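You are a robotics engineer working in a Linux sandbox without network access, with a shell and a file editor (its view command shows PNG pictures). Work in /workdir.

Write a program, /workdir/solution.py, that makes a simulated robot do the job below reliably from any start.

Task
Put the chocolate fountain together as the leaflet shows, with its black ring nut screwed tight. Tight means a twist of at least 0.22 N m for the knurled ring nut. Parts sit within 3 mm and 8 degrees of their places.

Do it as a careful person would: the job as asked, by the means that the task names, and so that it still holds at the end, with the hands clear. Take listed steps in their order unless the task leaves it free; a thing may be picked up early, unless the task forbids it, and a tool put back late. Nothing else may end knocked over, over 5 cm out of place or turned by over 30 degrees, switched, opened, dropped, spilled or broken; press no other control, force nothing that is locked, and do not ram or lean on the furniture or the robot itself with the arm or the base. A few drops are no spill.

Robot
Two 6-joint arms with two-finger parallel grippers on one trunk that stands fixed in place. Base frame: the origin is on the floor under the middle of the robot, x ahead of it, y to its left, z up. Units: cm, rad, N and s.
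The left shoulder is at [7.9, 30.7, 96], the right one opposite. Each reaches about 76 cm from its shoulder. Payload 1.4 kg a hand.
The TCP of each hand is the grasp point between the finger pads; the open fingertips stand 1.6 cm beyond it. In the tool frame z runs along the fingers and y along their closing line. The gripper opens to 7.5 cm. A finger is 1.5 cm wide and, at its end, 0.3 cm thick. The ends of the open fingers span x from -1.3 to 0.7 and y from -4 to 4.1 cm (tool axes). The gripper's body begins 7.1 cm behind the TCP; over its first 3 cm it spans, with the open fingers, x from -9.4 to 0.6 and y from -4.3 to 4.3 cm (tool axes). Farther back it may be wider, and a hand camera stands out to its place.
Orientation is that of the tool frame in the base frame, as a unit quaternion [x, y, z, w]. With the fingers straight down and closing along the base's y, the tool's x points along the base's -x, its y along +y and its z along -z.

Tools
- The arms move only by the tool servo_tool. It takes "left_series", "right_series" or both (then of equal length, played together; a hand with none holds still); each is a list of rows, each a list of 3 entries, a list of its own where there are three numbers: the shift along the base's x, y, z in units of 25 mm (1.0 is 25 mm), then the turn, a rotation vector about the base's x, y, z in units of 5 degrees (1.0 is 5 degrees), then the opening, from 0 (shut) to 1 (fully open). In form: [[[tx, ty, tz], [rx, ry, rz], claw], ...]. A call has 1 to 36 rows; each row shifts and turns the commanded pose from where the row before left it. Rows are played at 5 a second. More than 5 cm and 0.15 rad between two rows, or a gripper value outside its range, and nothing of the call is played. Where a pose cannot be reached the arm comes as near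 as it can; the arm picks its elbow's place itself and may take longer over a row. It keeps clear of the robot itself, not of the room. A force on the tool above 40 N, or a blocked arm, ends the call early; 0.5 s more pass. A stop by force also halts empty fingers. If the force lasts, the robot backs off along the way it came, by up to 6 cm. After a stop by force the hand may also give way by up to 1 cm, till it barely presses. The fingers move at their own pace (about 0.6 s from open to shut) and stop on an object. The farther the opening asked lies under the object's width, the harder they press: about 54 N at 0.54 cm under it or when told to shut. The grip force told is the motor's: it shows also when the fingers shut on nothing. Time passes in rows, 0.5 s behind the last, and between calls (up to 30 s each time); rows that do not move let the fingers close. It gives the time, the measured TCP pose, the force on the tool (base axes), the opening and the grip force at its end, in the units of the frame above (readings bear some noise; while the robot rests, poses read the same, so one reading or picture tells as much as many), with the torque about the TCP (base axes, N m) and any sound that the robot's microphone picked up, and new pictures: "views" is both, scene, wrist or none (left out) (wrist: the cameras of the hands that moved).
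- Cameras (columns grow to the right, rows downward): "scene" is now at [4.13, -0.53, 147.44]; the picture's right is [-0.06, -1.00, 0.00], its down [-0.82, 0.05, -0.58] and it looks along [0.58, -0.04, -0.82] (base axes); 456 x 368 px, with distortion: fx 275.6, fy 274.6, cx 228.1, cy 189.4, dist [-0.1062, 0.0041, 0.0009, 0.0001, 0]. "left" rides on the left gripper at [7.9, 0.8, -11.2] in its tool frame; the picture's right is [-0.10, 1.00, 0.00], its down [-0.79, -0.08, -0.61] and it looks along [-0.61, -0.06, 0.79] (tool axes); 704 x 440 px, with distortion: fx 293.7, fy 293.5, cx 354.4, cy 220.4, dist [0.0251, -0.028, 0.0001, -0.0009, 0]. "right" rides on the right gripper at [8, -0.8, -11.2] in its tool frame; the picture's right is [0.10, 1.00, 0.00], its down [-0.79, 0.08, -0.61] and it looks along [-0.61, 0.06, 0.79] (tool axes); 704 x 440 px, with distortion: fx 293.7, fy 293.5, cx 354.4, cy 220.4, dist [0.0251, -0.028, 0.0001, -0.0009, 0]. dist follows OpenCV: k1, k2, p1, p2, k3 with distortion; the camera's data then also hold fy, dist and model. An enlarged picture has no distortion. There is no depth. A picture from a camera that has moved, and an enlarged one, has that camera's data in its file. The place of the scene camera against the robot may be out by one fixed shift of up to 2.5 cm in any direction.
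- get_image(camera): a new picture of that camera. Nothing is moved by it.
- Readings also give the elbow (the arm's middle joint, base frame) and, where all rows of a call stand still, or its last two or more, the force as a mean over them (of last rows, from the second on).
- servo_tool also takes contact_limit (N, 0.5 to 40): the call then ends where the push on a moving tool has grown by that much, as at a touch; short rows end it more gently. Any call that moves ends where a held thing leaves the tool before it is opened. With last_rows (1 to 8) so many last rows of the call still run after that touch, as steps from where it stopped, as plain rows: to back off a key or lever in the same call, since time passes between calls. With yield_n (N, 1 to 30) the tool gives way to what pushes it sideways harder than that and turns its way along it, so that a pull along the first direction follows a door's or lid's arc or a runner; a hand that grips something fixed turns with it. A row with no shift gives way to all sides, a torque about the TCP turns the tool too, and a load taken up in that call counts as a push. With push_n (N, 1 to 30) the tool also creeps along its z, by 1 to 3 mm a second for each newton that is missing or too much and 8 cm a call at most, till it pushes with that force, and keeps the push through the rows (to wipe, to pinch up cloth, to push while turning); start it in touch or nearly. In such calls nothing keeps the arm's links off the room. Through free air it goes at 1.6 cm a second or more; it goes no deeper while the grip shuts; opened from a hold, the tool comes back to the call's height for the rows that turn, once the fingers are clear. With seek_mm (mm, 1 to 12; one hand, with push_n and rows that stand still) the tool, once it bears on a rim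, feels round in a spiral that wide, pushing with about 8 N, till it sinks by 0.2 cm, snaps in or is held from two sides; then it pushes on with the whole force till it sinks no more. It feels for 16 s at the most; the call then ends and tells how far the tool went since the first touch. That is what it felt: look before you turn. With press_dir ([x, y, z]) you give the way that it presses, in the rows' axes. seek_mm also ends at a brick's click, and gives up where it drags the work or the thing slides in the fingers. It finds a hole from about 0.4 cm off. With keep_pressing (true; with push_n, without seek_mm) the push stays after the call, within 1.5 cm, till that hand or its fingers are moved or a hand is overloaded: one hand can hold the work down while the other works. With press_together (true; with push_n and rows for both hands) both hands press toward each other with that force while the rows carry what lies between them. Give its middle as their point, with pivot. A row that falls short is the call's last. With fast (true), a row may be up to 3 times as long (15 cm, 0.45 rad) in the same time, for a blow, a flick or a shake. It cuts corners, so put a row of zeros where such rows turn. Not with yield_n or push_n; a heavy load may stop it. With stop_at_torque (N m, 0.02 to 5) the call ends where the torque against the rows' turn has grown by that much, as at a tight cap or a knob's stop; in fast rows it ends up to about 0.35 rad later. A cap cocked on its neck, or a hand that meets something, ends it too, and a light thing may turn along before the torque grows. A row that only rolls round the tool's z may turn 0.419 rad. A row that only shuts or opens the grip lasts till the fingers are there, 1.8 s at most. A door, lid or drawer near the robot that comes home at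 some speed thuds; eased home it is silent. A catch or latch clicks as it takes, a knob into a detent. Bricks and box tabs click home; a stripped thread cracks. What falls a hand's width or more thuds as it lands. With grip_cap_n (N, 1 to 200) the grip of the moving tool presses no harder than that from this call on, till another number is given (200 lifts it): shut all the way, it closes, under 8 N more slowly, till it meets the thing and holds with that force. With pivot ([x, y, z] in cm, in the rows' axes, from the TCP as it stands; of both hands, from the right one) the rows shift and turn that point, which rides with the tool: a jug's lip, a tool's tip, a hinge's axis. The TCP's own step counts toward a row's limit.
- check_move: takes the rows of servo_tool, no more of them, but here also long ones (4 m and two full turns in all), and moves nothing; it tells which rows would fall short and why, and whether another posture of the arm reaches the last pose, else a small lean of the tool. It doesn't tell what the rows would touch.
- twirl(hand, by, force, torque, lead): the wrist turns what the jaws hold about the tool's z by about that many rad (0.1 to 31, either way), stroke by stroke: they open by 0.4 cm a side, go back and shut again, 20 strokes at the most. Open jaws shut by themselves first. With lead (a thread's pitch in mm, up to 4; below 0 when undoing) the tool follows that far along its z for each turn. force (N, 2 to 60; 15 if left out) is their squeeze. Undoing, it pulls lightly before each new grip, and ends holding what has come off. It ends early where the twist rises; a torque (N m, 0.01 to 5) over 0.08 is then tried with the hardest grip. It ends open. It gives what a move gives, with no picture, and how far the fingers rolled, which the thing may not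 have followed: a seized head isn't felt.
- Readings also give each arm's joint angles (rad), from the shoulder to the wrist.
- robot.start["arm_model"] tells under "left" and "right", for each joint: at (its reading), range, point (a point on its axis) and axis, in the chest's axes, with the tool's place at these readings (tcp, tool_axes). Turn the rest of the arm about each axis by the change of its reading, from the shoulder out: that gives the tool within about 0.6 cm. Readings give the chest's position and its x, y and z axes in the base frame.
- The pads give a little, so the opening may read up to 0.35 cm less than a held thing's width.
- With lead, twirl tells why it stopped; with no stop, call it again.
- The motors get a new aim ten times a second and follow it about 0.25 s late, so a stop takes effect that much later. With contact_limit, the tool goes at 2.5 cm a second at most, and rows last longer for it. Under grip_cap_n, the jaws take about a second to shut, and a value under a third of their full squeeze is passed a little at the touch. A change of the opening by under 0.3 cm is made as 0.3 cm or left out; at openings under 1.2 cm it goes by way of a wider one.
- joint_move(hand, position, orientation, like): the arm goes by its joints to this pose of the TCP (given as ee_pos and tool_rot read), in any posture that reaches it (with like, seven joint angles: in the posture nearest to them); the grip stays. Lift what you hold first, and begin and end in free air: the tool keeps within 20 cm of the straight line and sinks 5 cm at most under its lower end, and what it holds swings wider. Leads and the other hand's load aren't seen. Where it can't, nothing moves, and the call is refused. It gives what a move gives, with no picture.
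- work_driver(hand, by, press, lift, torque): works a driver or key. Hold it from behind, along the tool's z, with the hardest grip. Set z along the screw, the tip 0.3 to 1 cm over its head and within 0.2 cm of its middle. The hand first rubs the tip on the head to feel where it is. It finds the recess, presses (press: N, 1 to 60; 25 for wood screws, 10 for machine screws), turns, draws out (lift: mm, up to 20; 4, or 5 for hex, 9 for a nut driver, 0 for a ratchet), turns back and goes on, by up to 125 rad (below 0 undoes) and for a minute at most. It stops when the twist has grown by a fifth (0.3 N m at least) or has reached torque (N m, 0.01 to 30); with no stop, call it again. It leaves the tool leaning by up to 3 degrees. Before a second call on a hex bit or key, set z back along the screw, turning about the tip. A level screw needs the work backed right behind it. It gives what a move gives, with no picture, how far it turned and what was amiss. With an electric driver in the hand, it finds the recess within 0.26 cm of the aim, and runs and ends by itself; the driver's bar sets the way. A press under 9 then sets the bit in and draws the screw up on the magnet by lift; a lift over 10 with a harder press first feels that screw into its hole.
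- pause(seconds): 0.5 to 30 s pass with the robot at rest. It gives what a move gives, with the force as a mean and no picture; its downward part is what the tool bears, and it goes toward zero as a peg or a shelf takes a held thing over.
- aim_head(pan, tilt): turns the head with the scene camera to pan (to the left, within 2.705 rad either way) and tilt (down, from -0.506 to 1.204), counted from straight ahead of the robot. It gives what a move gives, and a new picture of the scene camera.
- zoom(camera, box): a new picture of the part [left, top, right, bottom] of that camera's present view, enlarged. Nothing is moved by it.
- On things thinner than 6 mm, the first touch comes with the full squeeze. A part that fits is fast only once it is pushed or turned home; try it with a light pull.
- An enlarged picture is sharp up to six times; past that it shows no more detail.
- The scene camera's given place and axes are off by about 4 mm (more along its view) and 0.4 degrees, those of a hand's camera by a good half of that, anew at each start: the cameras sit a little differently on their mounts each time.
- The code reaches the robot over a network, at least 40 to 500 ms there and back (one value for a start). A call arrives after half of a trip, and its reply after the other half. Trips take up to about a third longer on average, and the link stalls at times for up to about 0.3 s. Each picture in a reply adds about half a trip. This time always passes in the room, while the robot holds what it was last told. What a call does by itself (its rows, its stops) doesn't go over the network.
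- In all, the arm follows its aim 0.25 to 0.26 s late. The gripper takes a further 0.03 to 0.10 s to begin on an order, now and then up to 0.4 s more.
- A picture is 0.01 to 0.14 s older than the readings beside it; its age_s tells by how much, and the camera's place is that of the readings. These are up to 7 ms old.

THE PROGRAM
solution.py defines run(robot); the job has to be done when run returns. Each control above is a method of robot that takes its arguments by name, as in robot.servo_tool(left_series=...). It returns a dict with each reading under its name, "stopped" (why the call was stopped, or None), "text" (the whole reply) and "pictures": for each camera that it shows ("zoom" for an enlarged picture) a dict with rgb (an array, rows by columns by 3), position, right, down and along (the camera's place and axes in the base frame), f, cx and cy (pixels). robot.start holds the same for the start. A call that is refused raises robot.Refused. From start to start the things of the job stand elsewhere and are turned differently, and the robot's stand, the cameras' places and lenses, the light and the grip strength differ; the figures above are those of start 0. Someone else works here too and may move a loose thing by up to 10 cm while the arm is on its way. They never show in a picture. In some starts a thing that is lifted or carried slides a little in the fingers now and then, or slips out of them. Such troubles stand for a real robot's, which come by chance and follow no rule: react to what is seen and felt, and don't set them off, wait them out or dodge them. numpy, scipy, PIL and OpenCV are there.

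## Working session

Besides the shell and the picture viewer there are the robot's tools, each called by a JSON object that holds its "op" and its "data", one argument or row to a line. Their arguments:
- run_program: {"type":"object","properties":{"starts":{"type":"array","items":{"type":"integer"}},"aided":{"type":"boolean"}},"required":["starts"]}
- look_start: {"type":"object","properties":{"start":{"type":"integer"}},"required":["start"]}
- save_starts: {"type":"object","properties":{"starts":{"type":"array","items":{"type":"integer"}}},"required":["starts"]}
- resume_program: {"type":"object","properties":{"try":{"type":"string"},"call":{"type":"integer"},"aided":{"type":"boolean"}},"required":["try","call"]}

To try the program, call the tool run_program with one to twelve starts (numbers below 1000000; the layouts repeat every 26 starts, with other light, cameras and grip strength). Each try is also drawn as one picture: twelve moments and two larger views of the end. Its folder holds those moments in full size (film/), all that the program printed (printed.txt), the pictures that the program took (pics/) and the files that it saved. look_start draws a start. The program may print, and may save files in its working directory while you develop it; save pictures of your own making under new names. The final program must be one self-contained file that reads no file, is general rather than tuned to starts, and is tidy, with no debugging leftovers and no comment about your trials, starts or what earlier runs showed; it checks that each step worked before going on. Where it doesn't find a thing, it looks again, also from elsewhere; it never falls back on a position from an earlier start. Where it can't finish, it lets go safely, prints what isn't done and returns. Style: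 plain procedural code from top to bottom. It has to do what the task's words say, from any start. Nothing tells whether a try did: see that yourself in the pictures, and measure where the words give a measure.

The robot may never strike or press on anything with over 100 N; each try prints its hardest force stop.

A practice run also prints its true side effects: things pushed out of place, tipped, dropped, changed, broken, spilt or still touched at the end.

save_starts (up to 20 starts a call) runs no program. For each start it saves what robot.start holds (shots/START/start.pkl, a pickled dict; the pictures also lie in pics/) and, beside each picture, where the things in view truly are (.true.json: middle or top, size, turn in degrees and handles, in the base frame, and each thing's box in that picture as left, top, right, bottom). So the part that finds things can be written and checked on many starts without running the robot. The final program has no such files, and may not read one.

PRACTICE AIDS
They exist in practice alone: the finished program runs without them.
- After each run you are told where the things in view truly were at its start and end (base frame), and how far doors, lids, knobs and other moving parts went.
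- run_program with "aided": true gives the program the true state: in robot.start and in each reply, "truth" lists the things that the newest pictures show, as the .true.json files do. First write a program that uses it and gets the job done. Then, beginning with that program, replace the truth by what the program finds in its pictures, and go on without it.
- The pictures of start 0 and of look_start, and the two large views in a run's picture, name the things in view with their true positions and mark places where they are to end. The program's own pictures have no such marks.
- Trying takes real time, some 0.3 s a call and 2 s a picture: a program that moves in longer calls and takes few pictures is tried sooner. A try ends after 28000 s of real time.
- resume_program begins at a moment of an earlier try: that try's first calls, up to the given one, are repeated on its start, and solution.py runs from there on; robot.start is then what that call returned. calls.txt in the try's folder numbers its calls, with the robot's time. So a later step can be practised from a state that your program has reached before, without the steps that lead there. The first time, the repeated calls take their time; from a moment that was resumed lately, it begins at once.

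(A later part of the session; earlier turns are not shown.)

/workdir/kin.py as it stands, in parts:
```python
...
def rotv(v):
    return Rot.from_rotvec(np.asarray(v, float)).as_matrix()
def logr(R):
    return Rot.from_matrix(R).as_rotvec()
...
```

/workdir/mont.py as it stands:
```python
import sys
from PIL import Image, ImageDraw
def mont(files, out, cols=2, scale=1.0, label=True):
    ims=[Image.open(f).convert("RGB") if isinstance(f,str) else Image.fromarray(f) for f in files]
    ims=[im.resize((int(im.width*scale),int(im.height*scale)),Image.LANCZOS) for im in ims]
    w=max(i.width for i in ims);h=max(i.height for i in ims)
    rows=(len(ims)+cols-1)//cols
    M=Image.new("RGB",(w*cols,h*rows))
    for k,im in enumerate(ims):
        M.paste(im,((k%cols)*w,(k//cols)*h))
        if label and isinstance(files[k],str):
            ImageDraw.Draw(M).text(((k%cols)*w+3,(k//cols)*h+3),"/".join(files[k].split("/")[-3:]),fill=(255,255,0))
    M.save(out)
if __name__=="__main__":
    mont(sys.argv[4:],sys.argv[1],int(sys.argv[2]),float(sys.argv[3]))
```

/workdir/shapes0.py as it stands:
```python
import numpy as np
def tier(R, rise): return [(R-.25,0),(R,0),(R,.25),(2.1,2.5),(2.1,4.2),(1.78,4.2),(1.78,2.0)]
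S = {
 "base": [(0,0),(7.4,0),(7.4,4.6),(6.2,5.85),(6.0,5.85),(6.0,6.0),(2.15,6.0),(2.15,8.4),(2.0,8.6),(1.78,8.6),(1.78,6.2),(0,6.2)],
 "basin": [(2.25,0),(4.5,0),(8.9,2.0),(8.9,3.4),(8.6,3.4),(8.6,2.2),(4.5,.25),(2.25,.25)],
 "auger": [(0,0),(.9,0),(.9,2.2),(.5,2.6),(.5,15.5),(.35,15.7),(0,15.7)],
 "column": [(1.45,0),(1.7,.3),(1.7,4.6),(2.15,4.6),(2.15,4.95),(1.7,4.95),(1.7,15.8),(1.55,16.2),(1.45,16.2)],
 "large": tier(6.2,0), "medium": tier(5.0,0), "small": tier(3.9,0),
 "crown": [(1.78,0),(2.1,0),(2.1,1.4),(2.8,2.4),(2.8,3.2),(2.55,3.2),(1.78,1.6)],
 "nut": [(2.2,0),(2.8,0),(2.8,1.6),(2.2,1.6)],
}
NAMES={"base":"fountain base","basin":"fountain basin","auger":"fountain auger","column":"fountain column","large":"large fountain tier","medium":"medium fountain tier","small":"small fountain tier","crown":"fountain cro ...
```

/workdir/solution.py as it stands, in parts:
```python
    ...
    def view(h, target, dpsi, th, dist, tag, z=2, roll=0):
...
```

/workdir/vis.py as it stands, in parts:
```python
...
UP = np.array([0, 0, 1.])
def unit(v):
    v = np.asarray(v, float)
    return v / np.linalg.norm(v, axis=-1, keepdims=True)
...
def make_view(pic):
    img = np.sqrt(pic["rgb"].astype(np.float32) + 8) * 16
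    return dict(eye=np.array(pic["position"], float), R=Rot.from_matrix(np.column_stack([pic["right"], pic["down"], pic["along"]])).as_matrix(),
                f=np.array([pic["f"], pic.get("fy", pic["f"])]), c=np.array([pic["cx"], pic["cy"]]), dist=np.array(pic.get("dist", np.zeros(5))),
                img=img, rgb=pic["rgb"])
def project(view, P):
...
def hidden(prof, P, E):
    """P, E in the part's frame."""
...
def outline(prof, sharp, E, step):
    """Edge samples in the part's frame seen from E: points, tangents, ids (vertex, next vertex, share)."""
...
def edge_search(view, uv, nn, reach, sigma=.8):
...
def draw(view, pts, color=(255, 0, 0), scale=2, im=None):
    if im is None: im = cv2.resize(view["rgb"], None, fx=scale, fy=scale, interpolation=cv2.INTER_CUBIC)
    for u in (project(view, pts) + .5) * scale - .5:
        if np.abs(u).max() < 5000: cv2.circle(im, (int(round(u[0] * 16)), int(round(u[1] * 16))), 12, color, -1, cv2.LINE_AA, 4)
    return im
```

```bash
cd /workdir && cat >> vis.py <<'EOF'

SHAPES = {}
def body(name, pos, R=None):
    return dict(name=name, pos=np.array(pos, float), R=np.eye(3) if R is None else np.array(R))
def samples(b, view, others=(), px=5., ids=False):
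    prof, sharp = SHAPES[b["name"]]
    E = (view["eye"] - b["pos"]) @ b["R"]
    P, T, N, I = outline(prof, sharp, E, px * np.linalg.norm(E) / view["f"][0])
    W = (P + .02 * N) @ b["R"].T + b["pos"]
    uv = project(view, W); h, w = view["img"].shape[:2]
    ok = (uv > 3).all(1) & (uv < [w - 4, h - 4]).all(1) & ((W - view["eye"]) @ view["R"][:, 2] > 3)
    for o in others:
        if o is not b and ok.any():
            ok[ok] = ~hidden(SHAPES[o["name"]][0], (W[ok] - o["pos"]) @ o["R"], (view["eye"] - o["pos"]) @ o["R"])
    if "mask" in view:
        ok[ok] = view["mask"][uv[ok, 1].astype(int), uv[ok, 0].astype(int)] == 0
    return (P[ok], T[ok], I[ok]) if ids else (P[ok], T[ok])
def on_image(b, view, P, T):
    W = P @ b["R"].T + b["pos"]
    uv = project(view, W)
    t = unit(project(view, W + .01 * T @ b["R"].T) - uv + 1e-9)
    return W, uv, np.c_[-t[:, 1], t[:, 0]]
def flow(view, shrink):
    key = ("flow", shrink)
    if key not in view:
        g = cv2.GaussianBlur(view["img"], (0, 0), .8)
        gx, gy = cv2.Sobel(g, -1, 1, 0) / 8, cv2.Sobel(g, -1, 0, 1) / 8
        a, b, m = (gx * gx - gy * gy).mean(2), 2 * (gx * gy).mean(2), (gx * gx + gy * gy).mean(2)
        F = np.dstack([a, b]) / (m + 9)[..., None]
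        if "mask" in view: F[view["mask"] > 0] = 0
        F = cv2.GaussianBlur(F, (0, 0), .6 * shrink)
        view[key] = np.ascontiguousarray(F[::shrink, ::shrink].transpose(2, 0, 1))
    return view[key]
def slide(b, view, reach, shrink=2, others=()):
    """Best shift of the body across the line of sight, within reach cm."""
    P, T = samples(b, view, others, 7)
    if len(P) < 15: return -1, b
    W, uv, n = on_image(b, view, P, T)
    depth = (W.mean(0) - view["eye"]) @ view["R"][:, 2]
    k = int(np.ceil(reach * view["f"][0] / depth / shrink)); F = flow(view, shrink)
    ij = np.round(uv / shrink).astype(int); lo = ij.min(0); ij -= lo; size = ij.max(0) + 1
    F = np.pad(F, ((0, 0), (k + 2, k + 2), (k + 2, k + 2)))[:, lo[1] + 2:lo[1] + 2 + size[1] + 2 * k, lo[0] + 2:lo[0] + 2 + size[0] + 2 * k]
    S = 0
    for ch, val in enumerate((n[:, 0] ** 2 - n[:, 1] ** 2, 2 * n[:, 0] * n[:, 1])):
        tm = np.zeros(size[::-1], np.float32); np.add.at(tm, (ij[:, 1], ij[:, 0]), val)
        S = S + cv2.matchTemplate(np.ascontiguousarray(F[ch]), tm, cv2.TM_CCORR)
    j, i = np.unravel_index(S.argmax(), S.shape)
    move = view["R"][:, :2] @ ((np.array([i, j]) - k) * shrink * depth / view["f"])
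    return S.max() / len(P), dict(b, pos=b["pos"] + move)
def search(b, view, reach, tilt=0., depth=0., shrink=3, others=()):
    mid = SHAPES[b["name"]][0][:, 1].max() / 2
    c = b["pos"] + mid * b["R"][:, 2]; ray = unit(c - view["eye"])
    size = np.abs(SHAPES[b["name"]][0] - [0, mid]).max()
    dist = np.linalg.norm(c - view["eye"]); px = size * view["f"][0] / dist
    def grid(lim, step):
        k = int(np.ceil(lim / step - .5)); return np.arange(-k, k + 1) * step
    best = []
    for d in grid(depth, dist * 1.5 * shrink / px):
        for tx in grid(tilt, 2.5 * shrink / px):
            for ty in grid(tilt, 2.5 * shrink / px):
                if np.hypot(tx, ty) > tilt + 1.25 * shrink / px: continue
                R = rotv(b["R"] @ [tx, ty, 0]) @ b["R"]
                best.append(slide(dict(b, R=R, pos=c + d * ray - mid * R[:, 2]), view, reach, shrink, others))
    best.sort(key=lambda t: -t[0])
    return best
def fit(b, views, sp=2., sa=.3, others=(), reaches=(8, 5, 3, 2), free=None):
    """Pose of one body in fixed views."""
    b0, b = b, dict(b)
    prior = 1 / np.r_[np.broadcast_to(sp, 3), sa, sa, 1e-3] ** 2
    for reach in reaches:
        obs = []
        for v in views:
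            P, T = samples(b, v, [o for o in others if o is not b0])
            if len(P) < 5: continue
            W, uv, n = on_image(b, v, P, T)
            off, g = edge_search(v, uv, n, reach + 1)
            G = np.stack([((project(v, W + .01 * e) - uv) * n).sum(1) / .01 for e in np.eye(3)], 1)
            obs.append((np.c_[G, np.cross(W - b["pos"], G) @ b["R"]], off, g))
        if not obs: return dict(b, score=0, cov=np.eye(6))
        J, off, g = (np.concatenate(x) for x in zip(*obs))
        strength = g * g / (g * g + 9); x = np.zeros(6)
        x0 = np.r_[b["pos"] - b0["pos"], logr(b["R"] @ b0["R"].T) @ b["R"]]
        for s in np.geomspace(reach / 2, reach / 4, 6):
            e = off - (J @ x)[:, None]; w = strength / (1 + (e / s) ** 2) ** 2
            k = w.argmax(1); rows = np.arange(len(k)); w = w[rows, k]; y = off[rows, k]
            H = (J.T * w) @ J / (16 * s * s) + np.diag(prior)
            x = np.linalg.solve(H, (J.T * w) @ y / (16 * s * s) - prior * x0)
        b["pos"] = b["pos"] + x[:3]; b["R"] = b["R"] @ rotv(x[3:])
    return dict(b, score=w.mean(), count=len(w), cov=np.linalg.inv(H))
def tilt_of(b):
    return np.degrees(np.arccos(np.clip(b["R"][2, 2], -1, 1)))
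def show(b, v, others=(), im=None, scale=1.3, color=(255,0,0)):
    P, T = samples(b, v, others)
    return draw(v, P @ b["R"].T + b["pos"], color, scale, im)
EOF
cat > t3.py <<'EOF'
import pickle, time, sys
from vis import *
from shapes0 import *
from mont import mont
for k,p in S.items(): SHAPES[k]=(np.array(p,float),np.ones(len(p)))
out=[]
for run in ("004_start0","005_start6","005_start9"):
    L=pickle.load(open(f"runs/{run}/log.pkl","rb"))
    T={}
    for tag,r in L:
        if not r.get("pictures") or tag=="start": continue
        for t in r.get("truth",[]): T[t["name"]]=t
        cam=list(r["pictures"])[0]; pic=r["pictures"][cam]
        n=[k for k,v in NAMES.items() if v==tag or tag.split()[0]==k]
        if not n: continue
        n=n[0]; scene=tag in NAMES.values()
        if not scene and run=="004_start0": continue
        v=make_view(pic); t=T[NAMES[n]]
        b=body(n,np.array(t["centre"])-UP*t["size"][2]/2)
        t0=time.time()
        c=search(b,v,3,np.radians(t["tilt"]+(0 if scene else 4)),0 if scene else 1.5,shrink=3 if scene else 4)
        fs=[fit(x[1],[v],sp=1.,sa=.2) for x in c[:3]]
        f=max(fs,key=lambda x:x["score"])
        print(run,tag,cam,len(c),round(c[0][0],2),round(f["score"],2),np.round(f["pos"]-b["pos"],2),np.round(np.degrees(f["R"][:2,2]),1),t["tilt"],round(time.time()-t0,1))
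        out.append((run,tag,n,scene,pic,f,r,t))
pickle.dump(out,open("tmp/fits0.pkl","wb"))
EOF
python3 t3.py
```

```text
004_start0 fountain base zoom 1 0.39 0.22 [ 0.04 -1.    1.47] [-1.2 -0.1] 0 0.1
004_start0 fountain basin zoom 1 0.48 0.47 [-0.23 -0.89  1.14] [-0.2  0.2] 0 0.1
004_start0 fountain auger zoom 1 0.16 0.39 [ 0.23 -1.49  0.45] [-1.2  1.1] 0 0.1
004_start0 fountain column zoom 1 0.37 0.24 [ 0.68 -1.58  0.5 ] [-0.  -0.4] 0 0.1
004_start0 large fountain tier zoom 1 0.5 0.39 [ 0.09 -1.2   0.84] [-0.2  0.1] 0 0.1
004_start0 medium fountain tier zoom 1 0.48 0.31 [-0.08 -1.23  0.71] [-0.2  0.5] 0 0.1
004_start0 small fountain tier zoom 21 0.43 0.26 [ 0.25 -1.16  0.29] [-8.3 -7.1] 11 0.2
004_start0 fountain crown zoom 1 0.49 0.29 [ 0.17 -0.53  0.66] [-1.4 -0.5] 0 0.1
004_start0 knurled ring nut zoom 1 0.26 0.19 [ 0.1  -0.58  0.48] [-3.  -2.4] 0 0.1
005_start6 fountain base zoom 1 0.42 0.29 [1.81 0.71 1.62] [-0.7 -0.1] 0 0.1
005_start6 fountain basin zoom 1 0.51 0.43 [1.65 0.53 1.54] [-0.4 -0.3] 0 0.1
005_start6 fountain auger zoom 1 0.16 0.41 [1.7  0.08 1.02] [-1.1  0.5] 0 0.0
005_start6 fountain column zoom 1 0.43 0.24 [1.81 0.13 1.12] [-0.6  0.2] 0 0.1
005_start6 large fountain tier zoom 9 0.49 0.38 [1.33 0.23 1.24] [2.7 3.7] 5 0.1
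005_start6 medium fountain tier zoom 1 0.59 0.33 [1.65 0.35 0.86] [-0.5 -0. ] 0 0.1
005_start6 small fountain tier zoom 1 0.51 0.28 [1.37 0.39 0.99] [-0.2  0.1] 0 0.0
005_start6 fountain crown zoom 1 0.63 0.41 [1.64 0.61 1.52] [-0.9 -1. ] 0 0.0
005_start6 knurled ring nut zoom 13 0.33 0.19 [1.77 0.71 1.33] [-9.5 -6.8] 13 0.1
005_start6 base right 15 0.29 0.26 [ 0.58 -1.27  0.02] [2.  3.4] 0 0.2
005_start6 base zoom zoom 45 0.27 0.19 [ 0.57 -1.15  0.02] [2.4 2.5] 0 0.4
005_start6 base right 15 0.3 0.27 [ 0.74 -1.09 -0.96] [1.8 3.1] 0 0.2
005_start6 base zoom zoom 45 0.26 0.24 [ 0.74 -1.05 -0.93] [1.8 2.9] 0 0.4
005_start6 base right 15 0.34 0.26 [ 0.29 -0.85 -0.82] [2.2 2.1] 0 0.2
005_start6 base right 15 0.33 0.29 [ 0.65 -1.7  -0.43] [2.9 3.1] 0 0.2
005_start6 base right 3 0.3 0.26 [ 1.29 -1.1  -1.89] [1.7 2.4] 0 0.1
005_start6 base right 15 0.31 0.28 [ 0.16 -1.45 -0.41] [2.5 1.9] 0 0.2
005_start6 base right 15 0.29 0.27 [ 0.47 -0.98 -0.52] [2.3 1. ] 0 0.2
005_start6 large right 27 0.29 0.32 [-0.11 -0.92 -1.11] [5.9 5.8] 5 0.2
005_start6 large zoom zoom 125 0.29 0.21 [-0.16 -0.86 -0.97] [5.1 5.1] 5 0.6
005_start6 medium right 3 0.4 0.29 [ 0.01 -0.77 -1.09] [-0.8  0.9] 0 0.1
005_start6 medium zoom zoom 27 0.33 0.27 [-0.04 -0.75 -1.02] [1.9 1.9] 0 0.2
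005_start6 medium right 3 0.46 0.41 [-0.13 -0.72  0.1 ] [3.  1.5] 0 0.1
005_start6 medium zoom zoom 15 0.33 0.41 [-0.12 -0.69  0.14] [2.9 1.3] 0 0.2
005_start6 small right 3 0.46 0.35 [-0.45 -0.31 -0.77] [2.3 1.7] 0 0.1
005_start6 small zoom zoom 15 0.33 0.25 [-0.46 -0.29 -0.74] [2.5 1.4] 0 0.2
005_start6 auger right 15 0.29 0.26 [-1.54 -0.15 -1.03] [ 1.9 -1.1] 0 0.1
005_start6 auger zoom zoom 27 0.28 0.21 [-0.75 -1.37 -1.02] [4.7 5.1] 0 0.1
005_start6 auger right 15 0.16 0.17 [ 0.7  -1.02 -4.04] [-6.6  0.9] 0 0.1
005_start6 auger zoom zoom 45 0.17 0.12 [-1.59 -0.8  -2.11] [3.2 0.1] 0 0.2
005_start6 base left 15 0.33 0.18 [-0.46  1.16  0.19] [1.  3.4] 0 0.2
005_start6 base zoom zoom 45 0.27 0.17 [-0.34  1.11  0.04] [0.6 2.6] 0 0.4
005_start6 base left 15 0.33 0.27 [-0.62  1.23 -0.91] [ 3.6 -0.6] 0 0.2
005_start6 base zoom zoom 45 0.28 0.15 [ 0.03  0.54 -1.16] [0.3 2.1] 0 0.4
005_start6 base left 15 0.34 0.22 [-0.56  1.53 -0.65] [ 2.7 -1.6] 0 0.2
005_start6 base left 15 0.33 0.25 [-0.87  1.37 -0.35] [ 4.4 -0.1] 0 0.2
005_start6 base left 3 0.27 0.23 [ 0.22  0.31 -2.28] [ 2.7 -0.4] 0 0.1
005_start6 base left 15 0.3 0.23 [-0.71  1.68 -0.05] [2.2 0.6] 0 0.2
005_start6 base left 15 0.31 0.23 [-0.63  0.86 -0.44] [2.1 2.8] 0 0.2
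005_start6 nut left 27 0.32 0.19 [-0.9   1.12  1.94] [-11.6  -0.1] 13 0.1
005_start6 nut zoom zoom 305 0.23 0.17 [-0.53  0.87  1.06] [-6.6 -7.5] 13 0.8
005_start6 nut left 27 0.39 0.25 [ 1.97 -0.6  -2.39] [  3.4 -14.3] 13 0.1
005_start6 nut zoom zoom 285 0.35 0.19 [-0.79  0.87 -0.43] [-3.6 -9.2] 13 0.7
005_start6 crown left 3 0.59 0.51 [-0.61 -0.28  0.59] [2.8 1.3] 0 0.1
005_start6 crown zoom zoom 25 0.38 0.28 [-0.56 -0.25  0.57] [2.1 1.1] 0 0.2
005_start6 basin left 15 0.4 0.31 [-0.71 -0.37 -1.47] [3.3 1.8] 0 0.2
005_start6 basin zoom zoom 27 0.34 0.29 [-0.72 -0.35 -1.36] [2.9 1.7] 0 0.2
005_start6 basin left 15 0.47 0.21 [-0.53 -0.2   0.19] [7.6 0. ] 0 0.2
005_start6 basin zoom zoom 15 0.44 0.27 [-0.84 -0.17  0.32] [3.8 1.6] 0 0.2
005_start9 fountain base zoom 1 0.41 0.21 [0.48 0.53 0.96] [-1.2 -0.3] 0 0.1
005_start9 fountain basin zoom 1 0.46 0.41 [0.4  0.37 0.74] [0.1 0. ] 0 0.0
005_start9 fountain auger zoom 1 0.14 0.38 [ 1.03 -0.13  0.54] [-0.3  0.5] 0 0.0
005_start9 fountain column zoom 1 0.41 0.26 [0.85 0.18 0.8 ] [-0.5  0.5] 0 0.0
005_start9 large fountain tier zoom 1 0.54 0.39 [0.81 0.18 0.55] [-0.2  0.2] 0 0.0
005_start9 medium fountain tier zoom 1 0.53 0.38 [0.84 0.04 0.37] [-0.2  0.3] 0 0.1
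005_start9 small fountain tier zoom 9 0.4 0.23 [0.62 0.32 0.18] [  0.4 -10. ] 9 0.1
005_start9 fountain crown zoom 1 0.43 0.33 [0.39 0.31 0.65] [0.3 0.7] 0 0.0
005_start9 knurled ring nut zoom 21 0.35 0.23 [0.6  0.37 0.68] [-13.   -2.7] 15 0.1
005_start9 base right 15 0.3 0.27 [-0.67  0.06 -0.62] [ 3.7 -0.3] 0 0.2
005_start9 base zoom zoom 45 0.26 0.24 [-0.68  0.07 -0.59] [ 3.8 -0.2] 0 0.4
005_start9 base right 15 0.37 0.29 [-1.15 -0.04 -0.29] [ 4.3 -0.4] 0 0.2
005_start9 base right 15 0.34 0.27 [-0.6  -0.33 -0.6 ] [ 3.3 -0.3] 0 0.2
005_start9 base right 3 0.25 0.25 [-0.68  0.21 -1.23] [ 4.  -0.1] 0 0.1
005_start9 base right 15 0.41 0.3 [-1.21 -0.23 -0.48] [ 4.3 -0.9] 0 0.2
005_start9 large right 15 0.34 0.36 [-0.12  0.04 -1.06] [ 2.6 -1.1] 0 0.1
005_start9 large zoom zoom 45 0.29 0.34 [-0.21  0.02 -0.97] [ 2.6 -1.4] 0 0.3
005_start9 medium right 3 0.42 0.37 [-0.34  0.13 -0.94] [ 2.6 -1.1] 0 0.1
005_start9 medium zoom zoom 15 0.33 0.27 [-0.38  0.11 -0.89] [ 2.8 -1.3] 0 0.2
005_start9 medium right 3 0.39 0.23 [-0.59 -0.21 -0.42] [-0.4 -2. ] 0 0.1
005_start9 medium zoom zoom 15 0.32 0.4 [-0.57 -0.22 -0.11] [ 3.2 -0.5] 0 0.2
005_start9 small right 9 0.42 0.22 [-0.1   0.86 -0.26] [-11.   -8.9] 9 0.1
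005_start9 small zoom zoom 63 0.28 0.25 [-0.87  0.81 -0.13] [ 1.1 -8.4] 9 0.3
005_start9 auger right 15 0.28 0.32 [-0.27  0.22  2.57] [ 8.3 -0.6] 0 0.1
005_start9 auger zoom zoom 27 0.27 0.2 [-0.72  0.28 -0.69] [ 5.8 -0.9] 0 0.1
005_start9 auger right 15 0.18 0.2 [-0.61  0.82  1.75] [-6.1 -0.6] 0 0.1
005_start9 auger zoom zoom 27 0.17 0.12 [-1.19 -0.04 -1.26] [ 4.3 -3.2] 0 0.1
005_start9 column right 15 0.34 0.39 [-0.93  0.38 -0.94] [ 1.1 -1.7] 0 0.1
005_start9 column zoom zoom 15 0.32 0.31 [-1.73  0.31 -0.97] [ 4.9 -1.1] 0 0.1
005_start9 base left 15 0.29 0.25 [ 0.8  -0.96 -0.13] [-2.6  3.3] 0 0.2
005_start9 base zoom zoom 45 0.29 0.18 [ 0.65 -0.48  0.36] [-1.9  0.1] 0 0.4
005_start9 base left 25 0.34 0.2 [ 0.86 -0.5   0.63] [-2.2  1. ] 0 0.2
005_start9 base zoom zoom 91 0.27 0.14 [ 1.06 -0.35  0.5 ] [-3.3 -0.8] 0 0.6
005_start9 base left 15 0.36 0.27 [ 0.43 -0.47  0.77] [-3.  0.] 0 0.2
005_start9 base left 15 0.33 0.28 [0.9 0.  0.3] [-2.6  1.3] 0 0.2
005_start9 base left 15 0.31 0.24 [ 0.86 -0.7   0.12] [-3.5  2. ] 0 0.2
005_start9 base left 15 0.31 0.28 [0.92 0.07 0.43] [-6.  -1.4] 0 0.1
005_start9 nut left 27 0.37 0.26 [0.4  0.38 0.14] [-12.2   8.7] 15 0.1
005_start9 nut zoom zoom 345 0.27 0.19 [0.41 0.48 0.3 ] [-14.3   3.4] 15 0.9
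005_start9 crown left 3 0.43 0.4 [-0.03  1.23 -0.17] [-1.1 -2.3] 0 0.1
005_start9 crown zoom zoom 25 0.28 0.21 [ 0.02  1.3  -0.25] [-1.6 -3. ] 0 0.2
005_start9 crown left 1 0.25 0.29 [-0.07  1.02  0.93] [ 1.9 -0.6] 0 0.1
005_start9 crown zoom zoom 15 0.25 0.23 [0.18 1.24 0.79] [ 0.4 -2. ] 0 0.1
005_start9 basin left 15 0.36 0.34 [0.68 0.52 0.76] [-0.9 -1.6] 0 0.1
005_start9 basin zoom zoom 27 0.36 0.24 [1.19 0.75 0.55] [-1.5 -1.2] 0 0.2
005_start9 basin left 15 0.43 0.21 [ 0.98  0.73 -0.28] [ 3.9 -0.1] 0 0.2
005_start9 basin zoom zoom 15 0.42 0.25 [ 0.96  0.86 -0.67] [-1.1 -3.3] 0 0.2
```

```bash
cd /workdir && cat > calib.py <<'EOF'
import pickle, time, sys, re
from vis import *
from mont import mont
def parse(spec):
    names={}; idx=[]; sharp=[]
    for v in spec.split():
        sharp.append(not v.startswith("~")); row=[]
        for c in v.lstrip("~").split(","):
            m=re.match(r"([a-zA-Z]\w*)(?:=([-\d.]+))?$",c)
            if m:
                if m[2]: names[m[1]]=float(m[2])
                row.append(m[1])
            else: row.append(float(c))
        idx.append(row)
    return names,idx,np.array(sharp)
def build(names,idx): return np.array([[names[c] if isinstance(c,str) else c for c in r] for r in idx])
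def calibrate(n,spec,items,reaches=(8,6,5,4,3,3,2,2,2),sig=.15):
    names,idx,sharp=parse(spec); keys=list(names); K=len(keys); n0=dict(names)
    Dr=np.array([[r[0]==k for k in keys] for r in idx],float); Dz=np.array([[r[1]==k for k in keys] for r in idx],float)
    for reach in reaches:
        SHAPES[n]=(build(names,idx),sharp); obs=[]
        for it in items:
            v,b=it; P,T,I=samples(b,v,ids=True)
            W,uv,nn=on_image(b,v,P,T); off,g=edge_search(v,uv,nn,reach+1)
            G=np.stack([((project(v,W+.01*e)-uv)*nn).sum(1)/.01 for e in np.eye(3)],1); Gl=G@b["R"]
            i,j,s=I[:,0].astype(int),I[:,1].astype(int),I[:,2:]
            gr=(Gl[:,:2]*unit(P[:,:2]+1e-9)).sum(1)[:,None]
            Js=gr*((1-s)*Dr[i]+s*Dr[j])+Gl[:,2:]*((1-s)*Dz[i]+s*Dz[j])
            obs.append((Js,np.c_[G,(np.cross(W-b["pos"],G)@b["R"])[:,:2]],off,g,I))
        N=K+5*len(items); x=np.zeros(N); prior=np.r_[np.full(K,1/sig**2),np.tile([1,1,1,25,25],len(items))]
        x0=np.r_[[names[k]-n0[k] for k in keys],np.zeros(N-K)]
        for s in np.geomspace(reach/2,reach/4,6):
            H=np.diag(prior); r=-prior*x0; stats={}; sc=[]
            for m,(Js,Jp,off,g,I) in enumerate(obs):
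                ii=np.r_[np.arange(K),K+5*m+np.arange(5)]; J=np.c_[Js,Jp]
                e=off-(J@x[ii])[:,None]; w=g*g/(g*g+9)/(1+(e/s)**2)**2
                k=w.argmax(1); rows=np.arange(len(k)); w=w[rows,k]; y=off[rows,k]; sc.append(w.mean())
                H[np.ix_(ii,ii)]+=(J.T*w)@J/(16*s*s); r[ii]+=(J.T*w)@y/(16*s*s)
                for a,ww in zip(I,w): stats.setdefault((int(a[0]),int(a[1])),[]).append(ww)
            x=np.linalg.solve(H,r)
        for k,d in zip(keys,x): names[k]+=d
        for m,(v,b) in enumerate(items):
            d=x[K+5*m:K+5*m+5]; b["pos"]=b["pos"]+d[:3]; b["R"]=b["R"]@rotv([d[3],d[4],0])
    SHAPES[n]=(build(names,idx),sharp); sd=np.sqrt(np.diag(np.linalg.inv(H)))
    print(n," ".join(f"{k}={names[k]:.3f}({e*1000:.0f})" for k,e in zip(keys,sd)))
    print("   edges"," ".join(f"{k[0] if k[0]==k[1] else str(k[0])+'-'+str(k[1])}:{np.mean(v):.2f}" for k,v in sorted(stats.items())))
    print("   scores",np.round(sc,2))
    return names
tier=lambda R,h: f"~{R-.25},0 {R},0 {R},e=.25 c=2.1,h={h} c,4.2 i=1.78,4.2 i,l=2.0"
SPEC={
 "base":"~0,0 7.4,0 7.4,a=4.6 b=6.2,c=5.85 ~p=6.0,c p,d=6.0 n=2.15,d ~n,e=8.4 t=2.0,8.6 i=1.78,8.6 ~i,6.2 ~0,6.2",
 "basin":"h=2.25,0 ~4.5,0 8.9,a=2.0 8.9,3.4 i=8.6,3.4 i,b=2.2 ~4.5,t=.25 h,t",
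 "auger":"~0,0 s=.9,0 s,a=2.2 r=.5,b=2.6 ~r,c=15.5 t=.35,15.7 ~0,15.7",
 "column":"i=1.45,0 r=1.7,a=.3 r,b=4.6 2.15,b 2.15,c=4.95 r,c ~r,d=15.8 t=1.55,16.2 i,16.2",
 "large":tier(6.2,2.5),"medium":tier(5.0,2.5),"small":tier(3.9,2.5),
 "crown":"i=1.78,0 o=2.1,0 o,a=1.4 2.8,b=2.4 2.8,3.2 t=2.55,3.2 i,c=1.6",
 "nut":"i=2.2,0 o=2.8,0 o,1.6 i,1.6",
}
if __name__=="__main__":
    F=pickle.load(open("tmp/fits0.pkl","rb")); keep=[]
    for n in SPEC:
        items=[(make_view(pic),dict(f)) for run,tag,m,scene,pic,f,r,t in F if m==n and (scene or " zoom" in tag)]
        if n=="auger": items=items[:2]+items[4:5]
        calibrate(n,SPEC[n],items); keep+=items
    pickle.dump((SHAPES,[({k:x for k,x in v.items() if isinstance(k,str)},b) for v,b in keep]),open("tmp/fits1.pkl","wb"))
EOF
python3 calib.py
cat > t4.py <<'EOF'
import pickle,sys
from vis import *
from mont import mont
sh,it=pickle.load(open("tmp/fits1.pkl","rb")); SHAPES.update(sh)
ims=[]
for a in sys.argv[1:]:
    n,k=a.split(":"); v,b=[x for x in it if x[1]["name"]==n][int(k)]
    P,T=samples(b,v,px=9); W=P@b["R"].T+b["pos"]; uv=project(v,W); lo=np.maximum(uv.min(0)-15,0); hi=uv.max(0)+15
    s=min(590/(hi-lo)[0],500/(hi-lo)[1])
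    im=draw(v,W,scale=s); ims.append(im[int(lo[1]*s):int(hi[1]*s),int(lo[0]*s):int(hi[0]*s)])
mont(ims,"tmp/a.png",3,1)
EOF
python3 t4.py base:2 base:3 basin:2 large:2 medium:3 small:2 crown:2 crown:5 column:3
```

```text
base a=4.984(10) b=5.996(8) c=5.984(14) p=5.993(4) d=6.189(7) n=2.239(6) e=8.372(53) t=1.939(4) i=1.939(4)
   edges 1:0.22 1-2:0.80 2:0.64 3:0.43 5:0.59 6:0.14 6-7:0.50 7-8:0.53 8:0.72 9:0.73
   scores [0.63 0.59 0.6  0.58 0.56 0.49 0.59 0.56 0.56 0.55]
basin h=2.290(9) a=2.034(18) i=8.576(6) b=2.006(15) t=0.383(17)
   edges 0:0.10 2:0.33 2-3:0.48 3:0.67 4:0.64 5:0.40 7:0.68
   scores [0.67 0.71 0.46 0.54 0.62 0.51 0.3 ]
auger s=0.919(18) a=2.212(73) r=0.499(10) b=2.565(89) c=15.500(150) t=0.350(23)
   edges 1:0.46 1-2:0.65 2:0.26 3:0.21 3-4:0.42 5:0.50
   scores [0.46 0.41 0.39]
column i=1.435(19) r=1.750(11) a=0.289(109) b=4.588(78) c=5.024(68) d=15.778(114) t=1.436(19)
   edges 0:0.00 1:0.11 1-2:0.43 3:0.43 3-4:0.85 4:0.53 5:0.39 5-6:0.68 6-7:0.57 7:0.85 8:0.85
   scores [0.61 0.61 0.61 0.56]
large e=0.360(14) c=2.167(7) h=2.535(42) i=1.791(8) l=2.001(116)
   edges 1:0.11 1-2:0.69 2:0.72 3:0.20 3-4:0.48 4:0.71 5:0.88 6:0.03
   scores [0.61 0.52 0.51 0.6  0.62]
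medium e=0.357(13) c=2.173(4) h=2.276(16) i=1.796(5) l=1.963(54)
   edges 1:0.13 1-2:0.67 2:0.74 3:0.62 3-4:0.47 4:0.77 5:0.86 6:0.07
   scores [0.61 0.59 0.61 0.62 0.6  0.69 0.6 ]
small e=0.251(29) c=2.155(9) h=2.458(37) i=1.777(10) l=1.971(63)
   edges 1:0.37 1-2:0.65 2:0.23 2-3:0.07 3:0.31 3-4:0.39 4:0.65 5:0.63 6:0.07
   scores [0.35 0.44 0.47 0.27 0.54]
crown i=1.781(4) o=2.152(11) a=1.501(12) b=2.406(27) t=2.587(3) c=1.497(13)
   edges 0:0.04 1:0.75 1-2:0.52 2:0.53 2-3:0.01 3:0.09 3-4:0.48 4:0.66 5:0.79 6:0.76
   scores [0.64 0.67 0.59 0.54 0.55 0.55]
nut i=2.278(15) o=2.842(19)
   edges 0:0.36 1:0.18 1-2:0.41 2:0.17 3:0.24
   scores [0.25 0.31 0.19 0.2  0.32 0.25]
```

View /workdir/tmp/a.png

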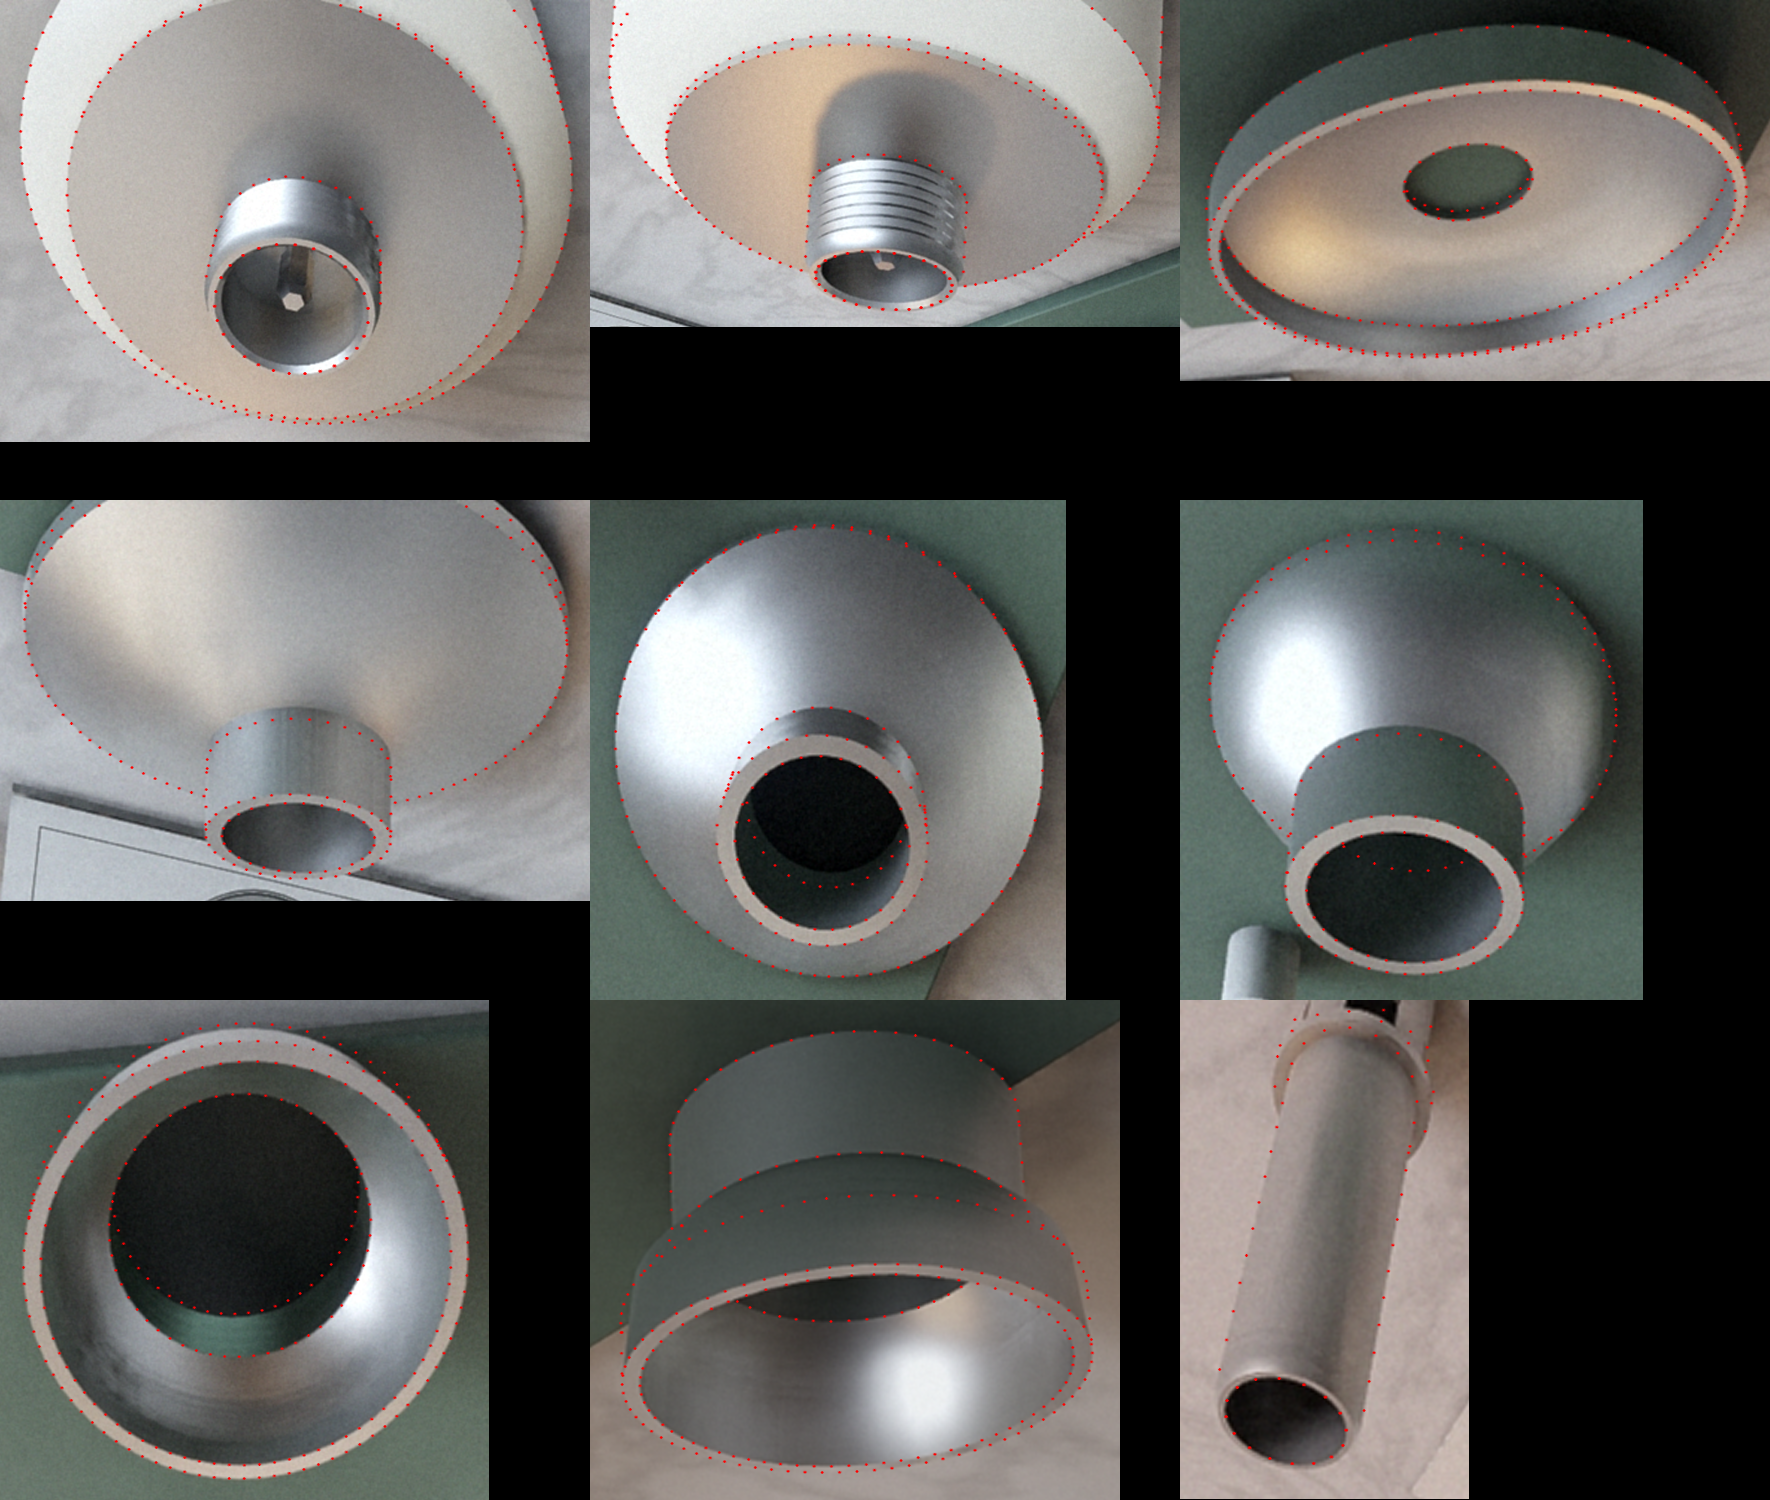

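```bash
cd /workdir && cat > calib2.py <<'EOF'
from calib import *
tier=lambda R,h: f"~{R-.4},0 o={R-.1},0 {R},e=.36 c=2.17,h={h} c,4.2 i=1.8,4.2 i,l=2.3"
SPEC={
 "base":"~0,0 ~7.4,0 7.4,a=5 p=6,c=6 p,d=6.2 n=2.24,d ~n,e=8.3 t=2.0,8.6 i=1.8,8.6 ~i,6.2 ~0,6.2",
 "basin":"~h=2.29,0 ~4.5,0 o=8.9,a=2.0 8.9,3.4 i=8.58,3.4 j=8.58,b=2.0 ~4.5,t=.38 h,t",
 "column":"~i=1.45,0 r=1.75,a=.3 r,b=4.6 2.15,b 2.15,c=5.0 r,c ~r,d=15.8 t=1.56,16.2 i,16.2",
 "large":tier(6.2,2.3),"medium":tier(5.0,2.3),"small":tier(3.9,2.3),
 "crown":"i=1.78,l=.3 o=2.15,0 o,a=1.5 m=2.6,b=2.2 2.8,3.2 t=2.58,3.2 i,c=1.5",
}
sh,it=pickle.load(open("tmp/fits1.pkl","rb")); SHAPES.update(sh)
for n in SPEC:
    items=[x for x in it if x[1]["name"]==n]
    calibrate(n,SPEC[n],items,reaches=(6,5,4,3,3,2,2,2))
pickle.dump((SHAPES,[({k:x for k,x in v.items() if isinstance(k,str)},b) for v,b in it]),open("tmp/fits2.pkl","wb"))
ims=[]
for v,b in it:
    if b["name"]=="nut" and v["rgb"].shape[1]>600: ims.append((255*(v["rgb"]/255)**.6).astype(np.uint8))
L=pickle.load(open("runs/005_start6/log.pkl","rb"))
ims+=[r["pictures"]["zoom"]["rgb"] for t,r in L if t=="auger zoom"][:1]
mont(ims,"tmp/a.png",2,1)
EOF
python3 calib2.py
```

```text
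base a=4.989(10) p=5.994(4) c=5.984(10) d=6.191(7) n=2.240(6) e=8.281(112) t=1.939(4) i=1.939(4)
   edges 1-2:0.81 2:0.64 3:0.43 4:0.59 5:0.13 5-6:0.51 6-7:0.24 7:0.73 8:0.73
   scores [0.69 0.64 0.6  0.59 0.56 0.48 0.64 0.57 0.56 0.56]
basin h=2.290(10) o=8.795(16) a=1.894(22) i=8.576(7) j=8.488(14) b=2.101(22) t=0.395(16)
   edges 2:0.87 2-3:0.55 3:0.68 4:0.68 5:0.65 7:0.70
   scores [0.81 0.85 0.59 0.66 0.77 0.68 0.4 ]
column i=1.436(19) r=1.750(11) a=0.284(109) b=4.607(78) c=5.046(68) d=15.777(115) t=1.437(19)
   edges 1:0.12 1-2:0.41 3:0.42 3-4:0.87 4:0.54 5:0.39 5-6:0.68 6-7:0.55 7:0.86 8:0.86
   scores [0.62 0.61 0.61 0.56]
large o=5.929(22) e=0.359(14) c=2.167(7) h=2.272(17) i=1.791(8) l=2.280(69)
   edges 1:0.51 1-2:0.74 2:0.72 3:0.65 3-4:0.53 4:0.71 5:0.89 6:0.07
   scores [0.78 0.63 0.6  0.74 0.73]
medium o=4.794(17) e=0.355(14) c=2.173(4) h=2.273(15) i=1.796(5) l=2.319(67)
   edges 1:0.41 1-2:0.93 2:0.74 3:0.64 3-4:0.47 4:0.76 5:0.86 6:0.07
   scores [0.72 0.7  0.63 0.68 0.69 0.72 0.67]
small o=3.755(27) e=0.271(36) c=2.157(10) h=2.275(25) i=1.779(10) l=2.305(65)
   edges 1:0.52 1-2:0.51 2:0.27 2-3:0.06 3:0.48 3-4:0.50 4:0.66 5:0.60 6:0.06
   scores [0.36 0.54 0.49 0.32 0.58]
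crown i=1.780(4) l=0.154(30) o=2.149(12) a=1.501(12) m=2.599(16) b=2.151(46) t=2.587(3) c=1.500(13)
   edges 0:0.56 1:0.63 1-2:0.46 2:0.52 2-3:0.01 3:0.07 3-4:0.24 4:0.65 5:0.80 6:0.76
   scores [0.7  0.71 0.62 0.58 0.65 0.56]
```

View /workdir/tmp/a.png

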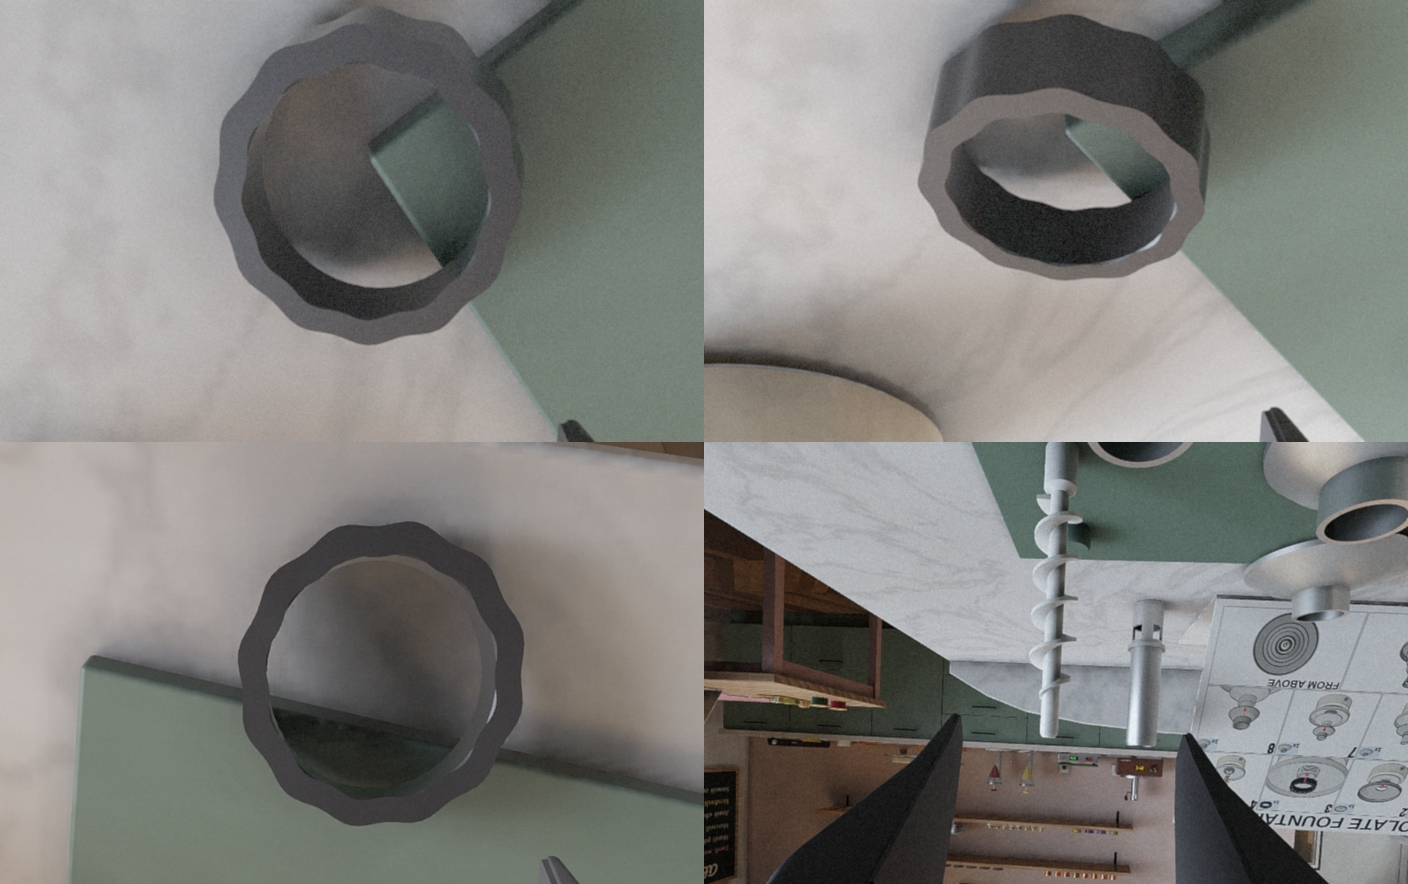

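```bash
cd /workdir && cat > t5.py <<'EOF'
import pickle,sys
from vis import *
from mont import mont
def rzmap(items,r0,r1,z0,z1,step=.01):
    rs=np.arange(r0,r1,step); zs=np.arange(z0,z1,step); M=np.zeros((len(zs),len(rs))); a=np.arange(72)*2*np.pi/72
    e=np.c_[np.cos(a),np.sin(a),0*a]; t=np.cross(UP,e)
    for v,b in items:
        g=cv2.GaussianBlur(v["img"],(0,0),.6); gx=cv2.Sobel(g,-1,1,0)/8; gy=cv2.Sobel(g,-1,0,1)/8
        for j,z in enumerate(zs):
            P=(rs[:,None,None]*e+z*UP).reshape(-1,3); T=np.tile(t,(len(rs),1))
            W,uv,n=on_image(b,v,P,T); u=uv.astype(np.float32).reshape(len(rs),72,2); n=n.reshape(len(rs),72,2)
            d=cv2.remap(gx,u[...,0],u[...,1],cv2.INTER_LINEAR)*n[...,:1]+cv2.remap(gy,u[...,0],u[...,1],cv2.INTER_LINEAR)*n[...,1:]
            d=np.linalg.norm(d,axis=2)/1.7; M[j]+=np.sqrt(d).mean(1)
    return rs,zs,M/len(items)
if __name__=="__main__":
    sh,it=pickle.load(open("tmp/fits2.pkl","rb")); SHAPES.update(sh)
    from scipy.ndimage import maximum_filter
    for n,box in (("base",(1.5,2.4,8,8.9)),("column",(1.1,1.9,15.6,16.5)),("medium",(1.6,2.4,.2,4.5)),("large",(1.6,2.4,.2,4.5)),("small",(1.6,2.4,.2,4.5)),("small",(3.4,4.2,-.2,1.2)),("crown",(1.6,3.0,-.2,3.5)),("basin",(8.3,9.2,1.5,3.7))):
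        items=[x for x in it if x[1]["name"]==n and x[1].get("name")]
        rs,zs,M=rzmap(items,*box,step=.015)
        pk=np.argwhere((M==maximum_filter(M,9))); pk=sorted(pk,key=lambda p:-M[tuple(p)])[:6]
        print(n,[(round(rs[i],2).item(),round(zs[j],2).item(),round(M[j,i],1).item()) for j,i in pk])
EOF
python3 t5.py
```

```text
base [(1.93, 8.6, 4.1), (1.78, 8.44, 3.9), (2.25, 8.15, 2.4), (2.05, 8.03, 2.1), (1.62, 8.75, 2.1), (2.22, 8.44, 1.7)]
column [(1.44, 16.2, 6.2)]
medium [(1.79, 4.21, 6.3), (2.17, 4.21, 3.8), (1.96, 3.86, 2.5), (2.17, 2.27, 2.3), (1.84, 1.0, 2.0), (1.76, 1.18, 1.9)]
large [(1.79, 4.21, 6.0), (2.17, 4.19, 2.9), (2.15, 2.26, 2.1), (2.18, 3.71, 1.8), (1.6, 1.37, 1.8), (2.35, 4.49, 1.6)]
small [(1.78, 4.21, 5.8), (2.15, 4.19, 4.0), (1.99, 3.91, 3.1), (2.15, 2.33, 2.1), (2.18, 3.62, 1.9), (1.66, 1.31, 1.8)]
small [(3.91, 0.24, 1.9), (3.75, -0.02, 1.8), (4.15, 0.54, 1.5), (3.93, -0.0, 1.5), (3.88, -0.18, 1.5), (3.4, -0.2, 1.3)]
crown [(2.59, 3.21, 4.3), (1.78, 1.51, 4.0), (2.8, 3.21, 3.5), (2.71, 3.39, 2.7), (2.78, 2.83, 2.1), (2.5, 2.76, 2.0)]
basin [(8.9, 3.39, 3.9), (8.59, 3.4, 3.2), (8.74, 1.81, 2.8), (8.75, 3.21, 2.7), (8.48, 2.11, 2.3), (9.19, 2.58, 2.0)]
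```

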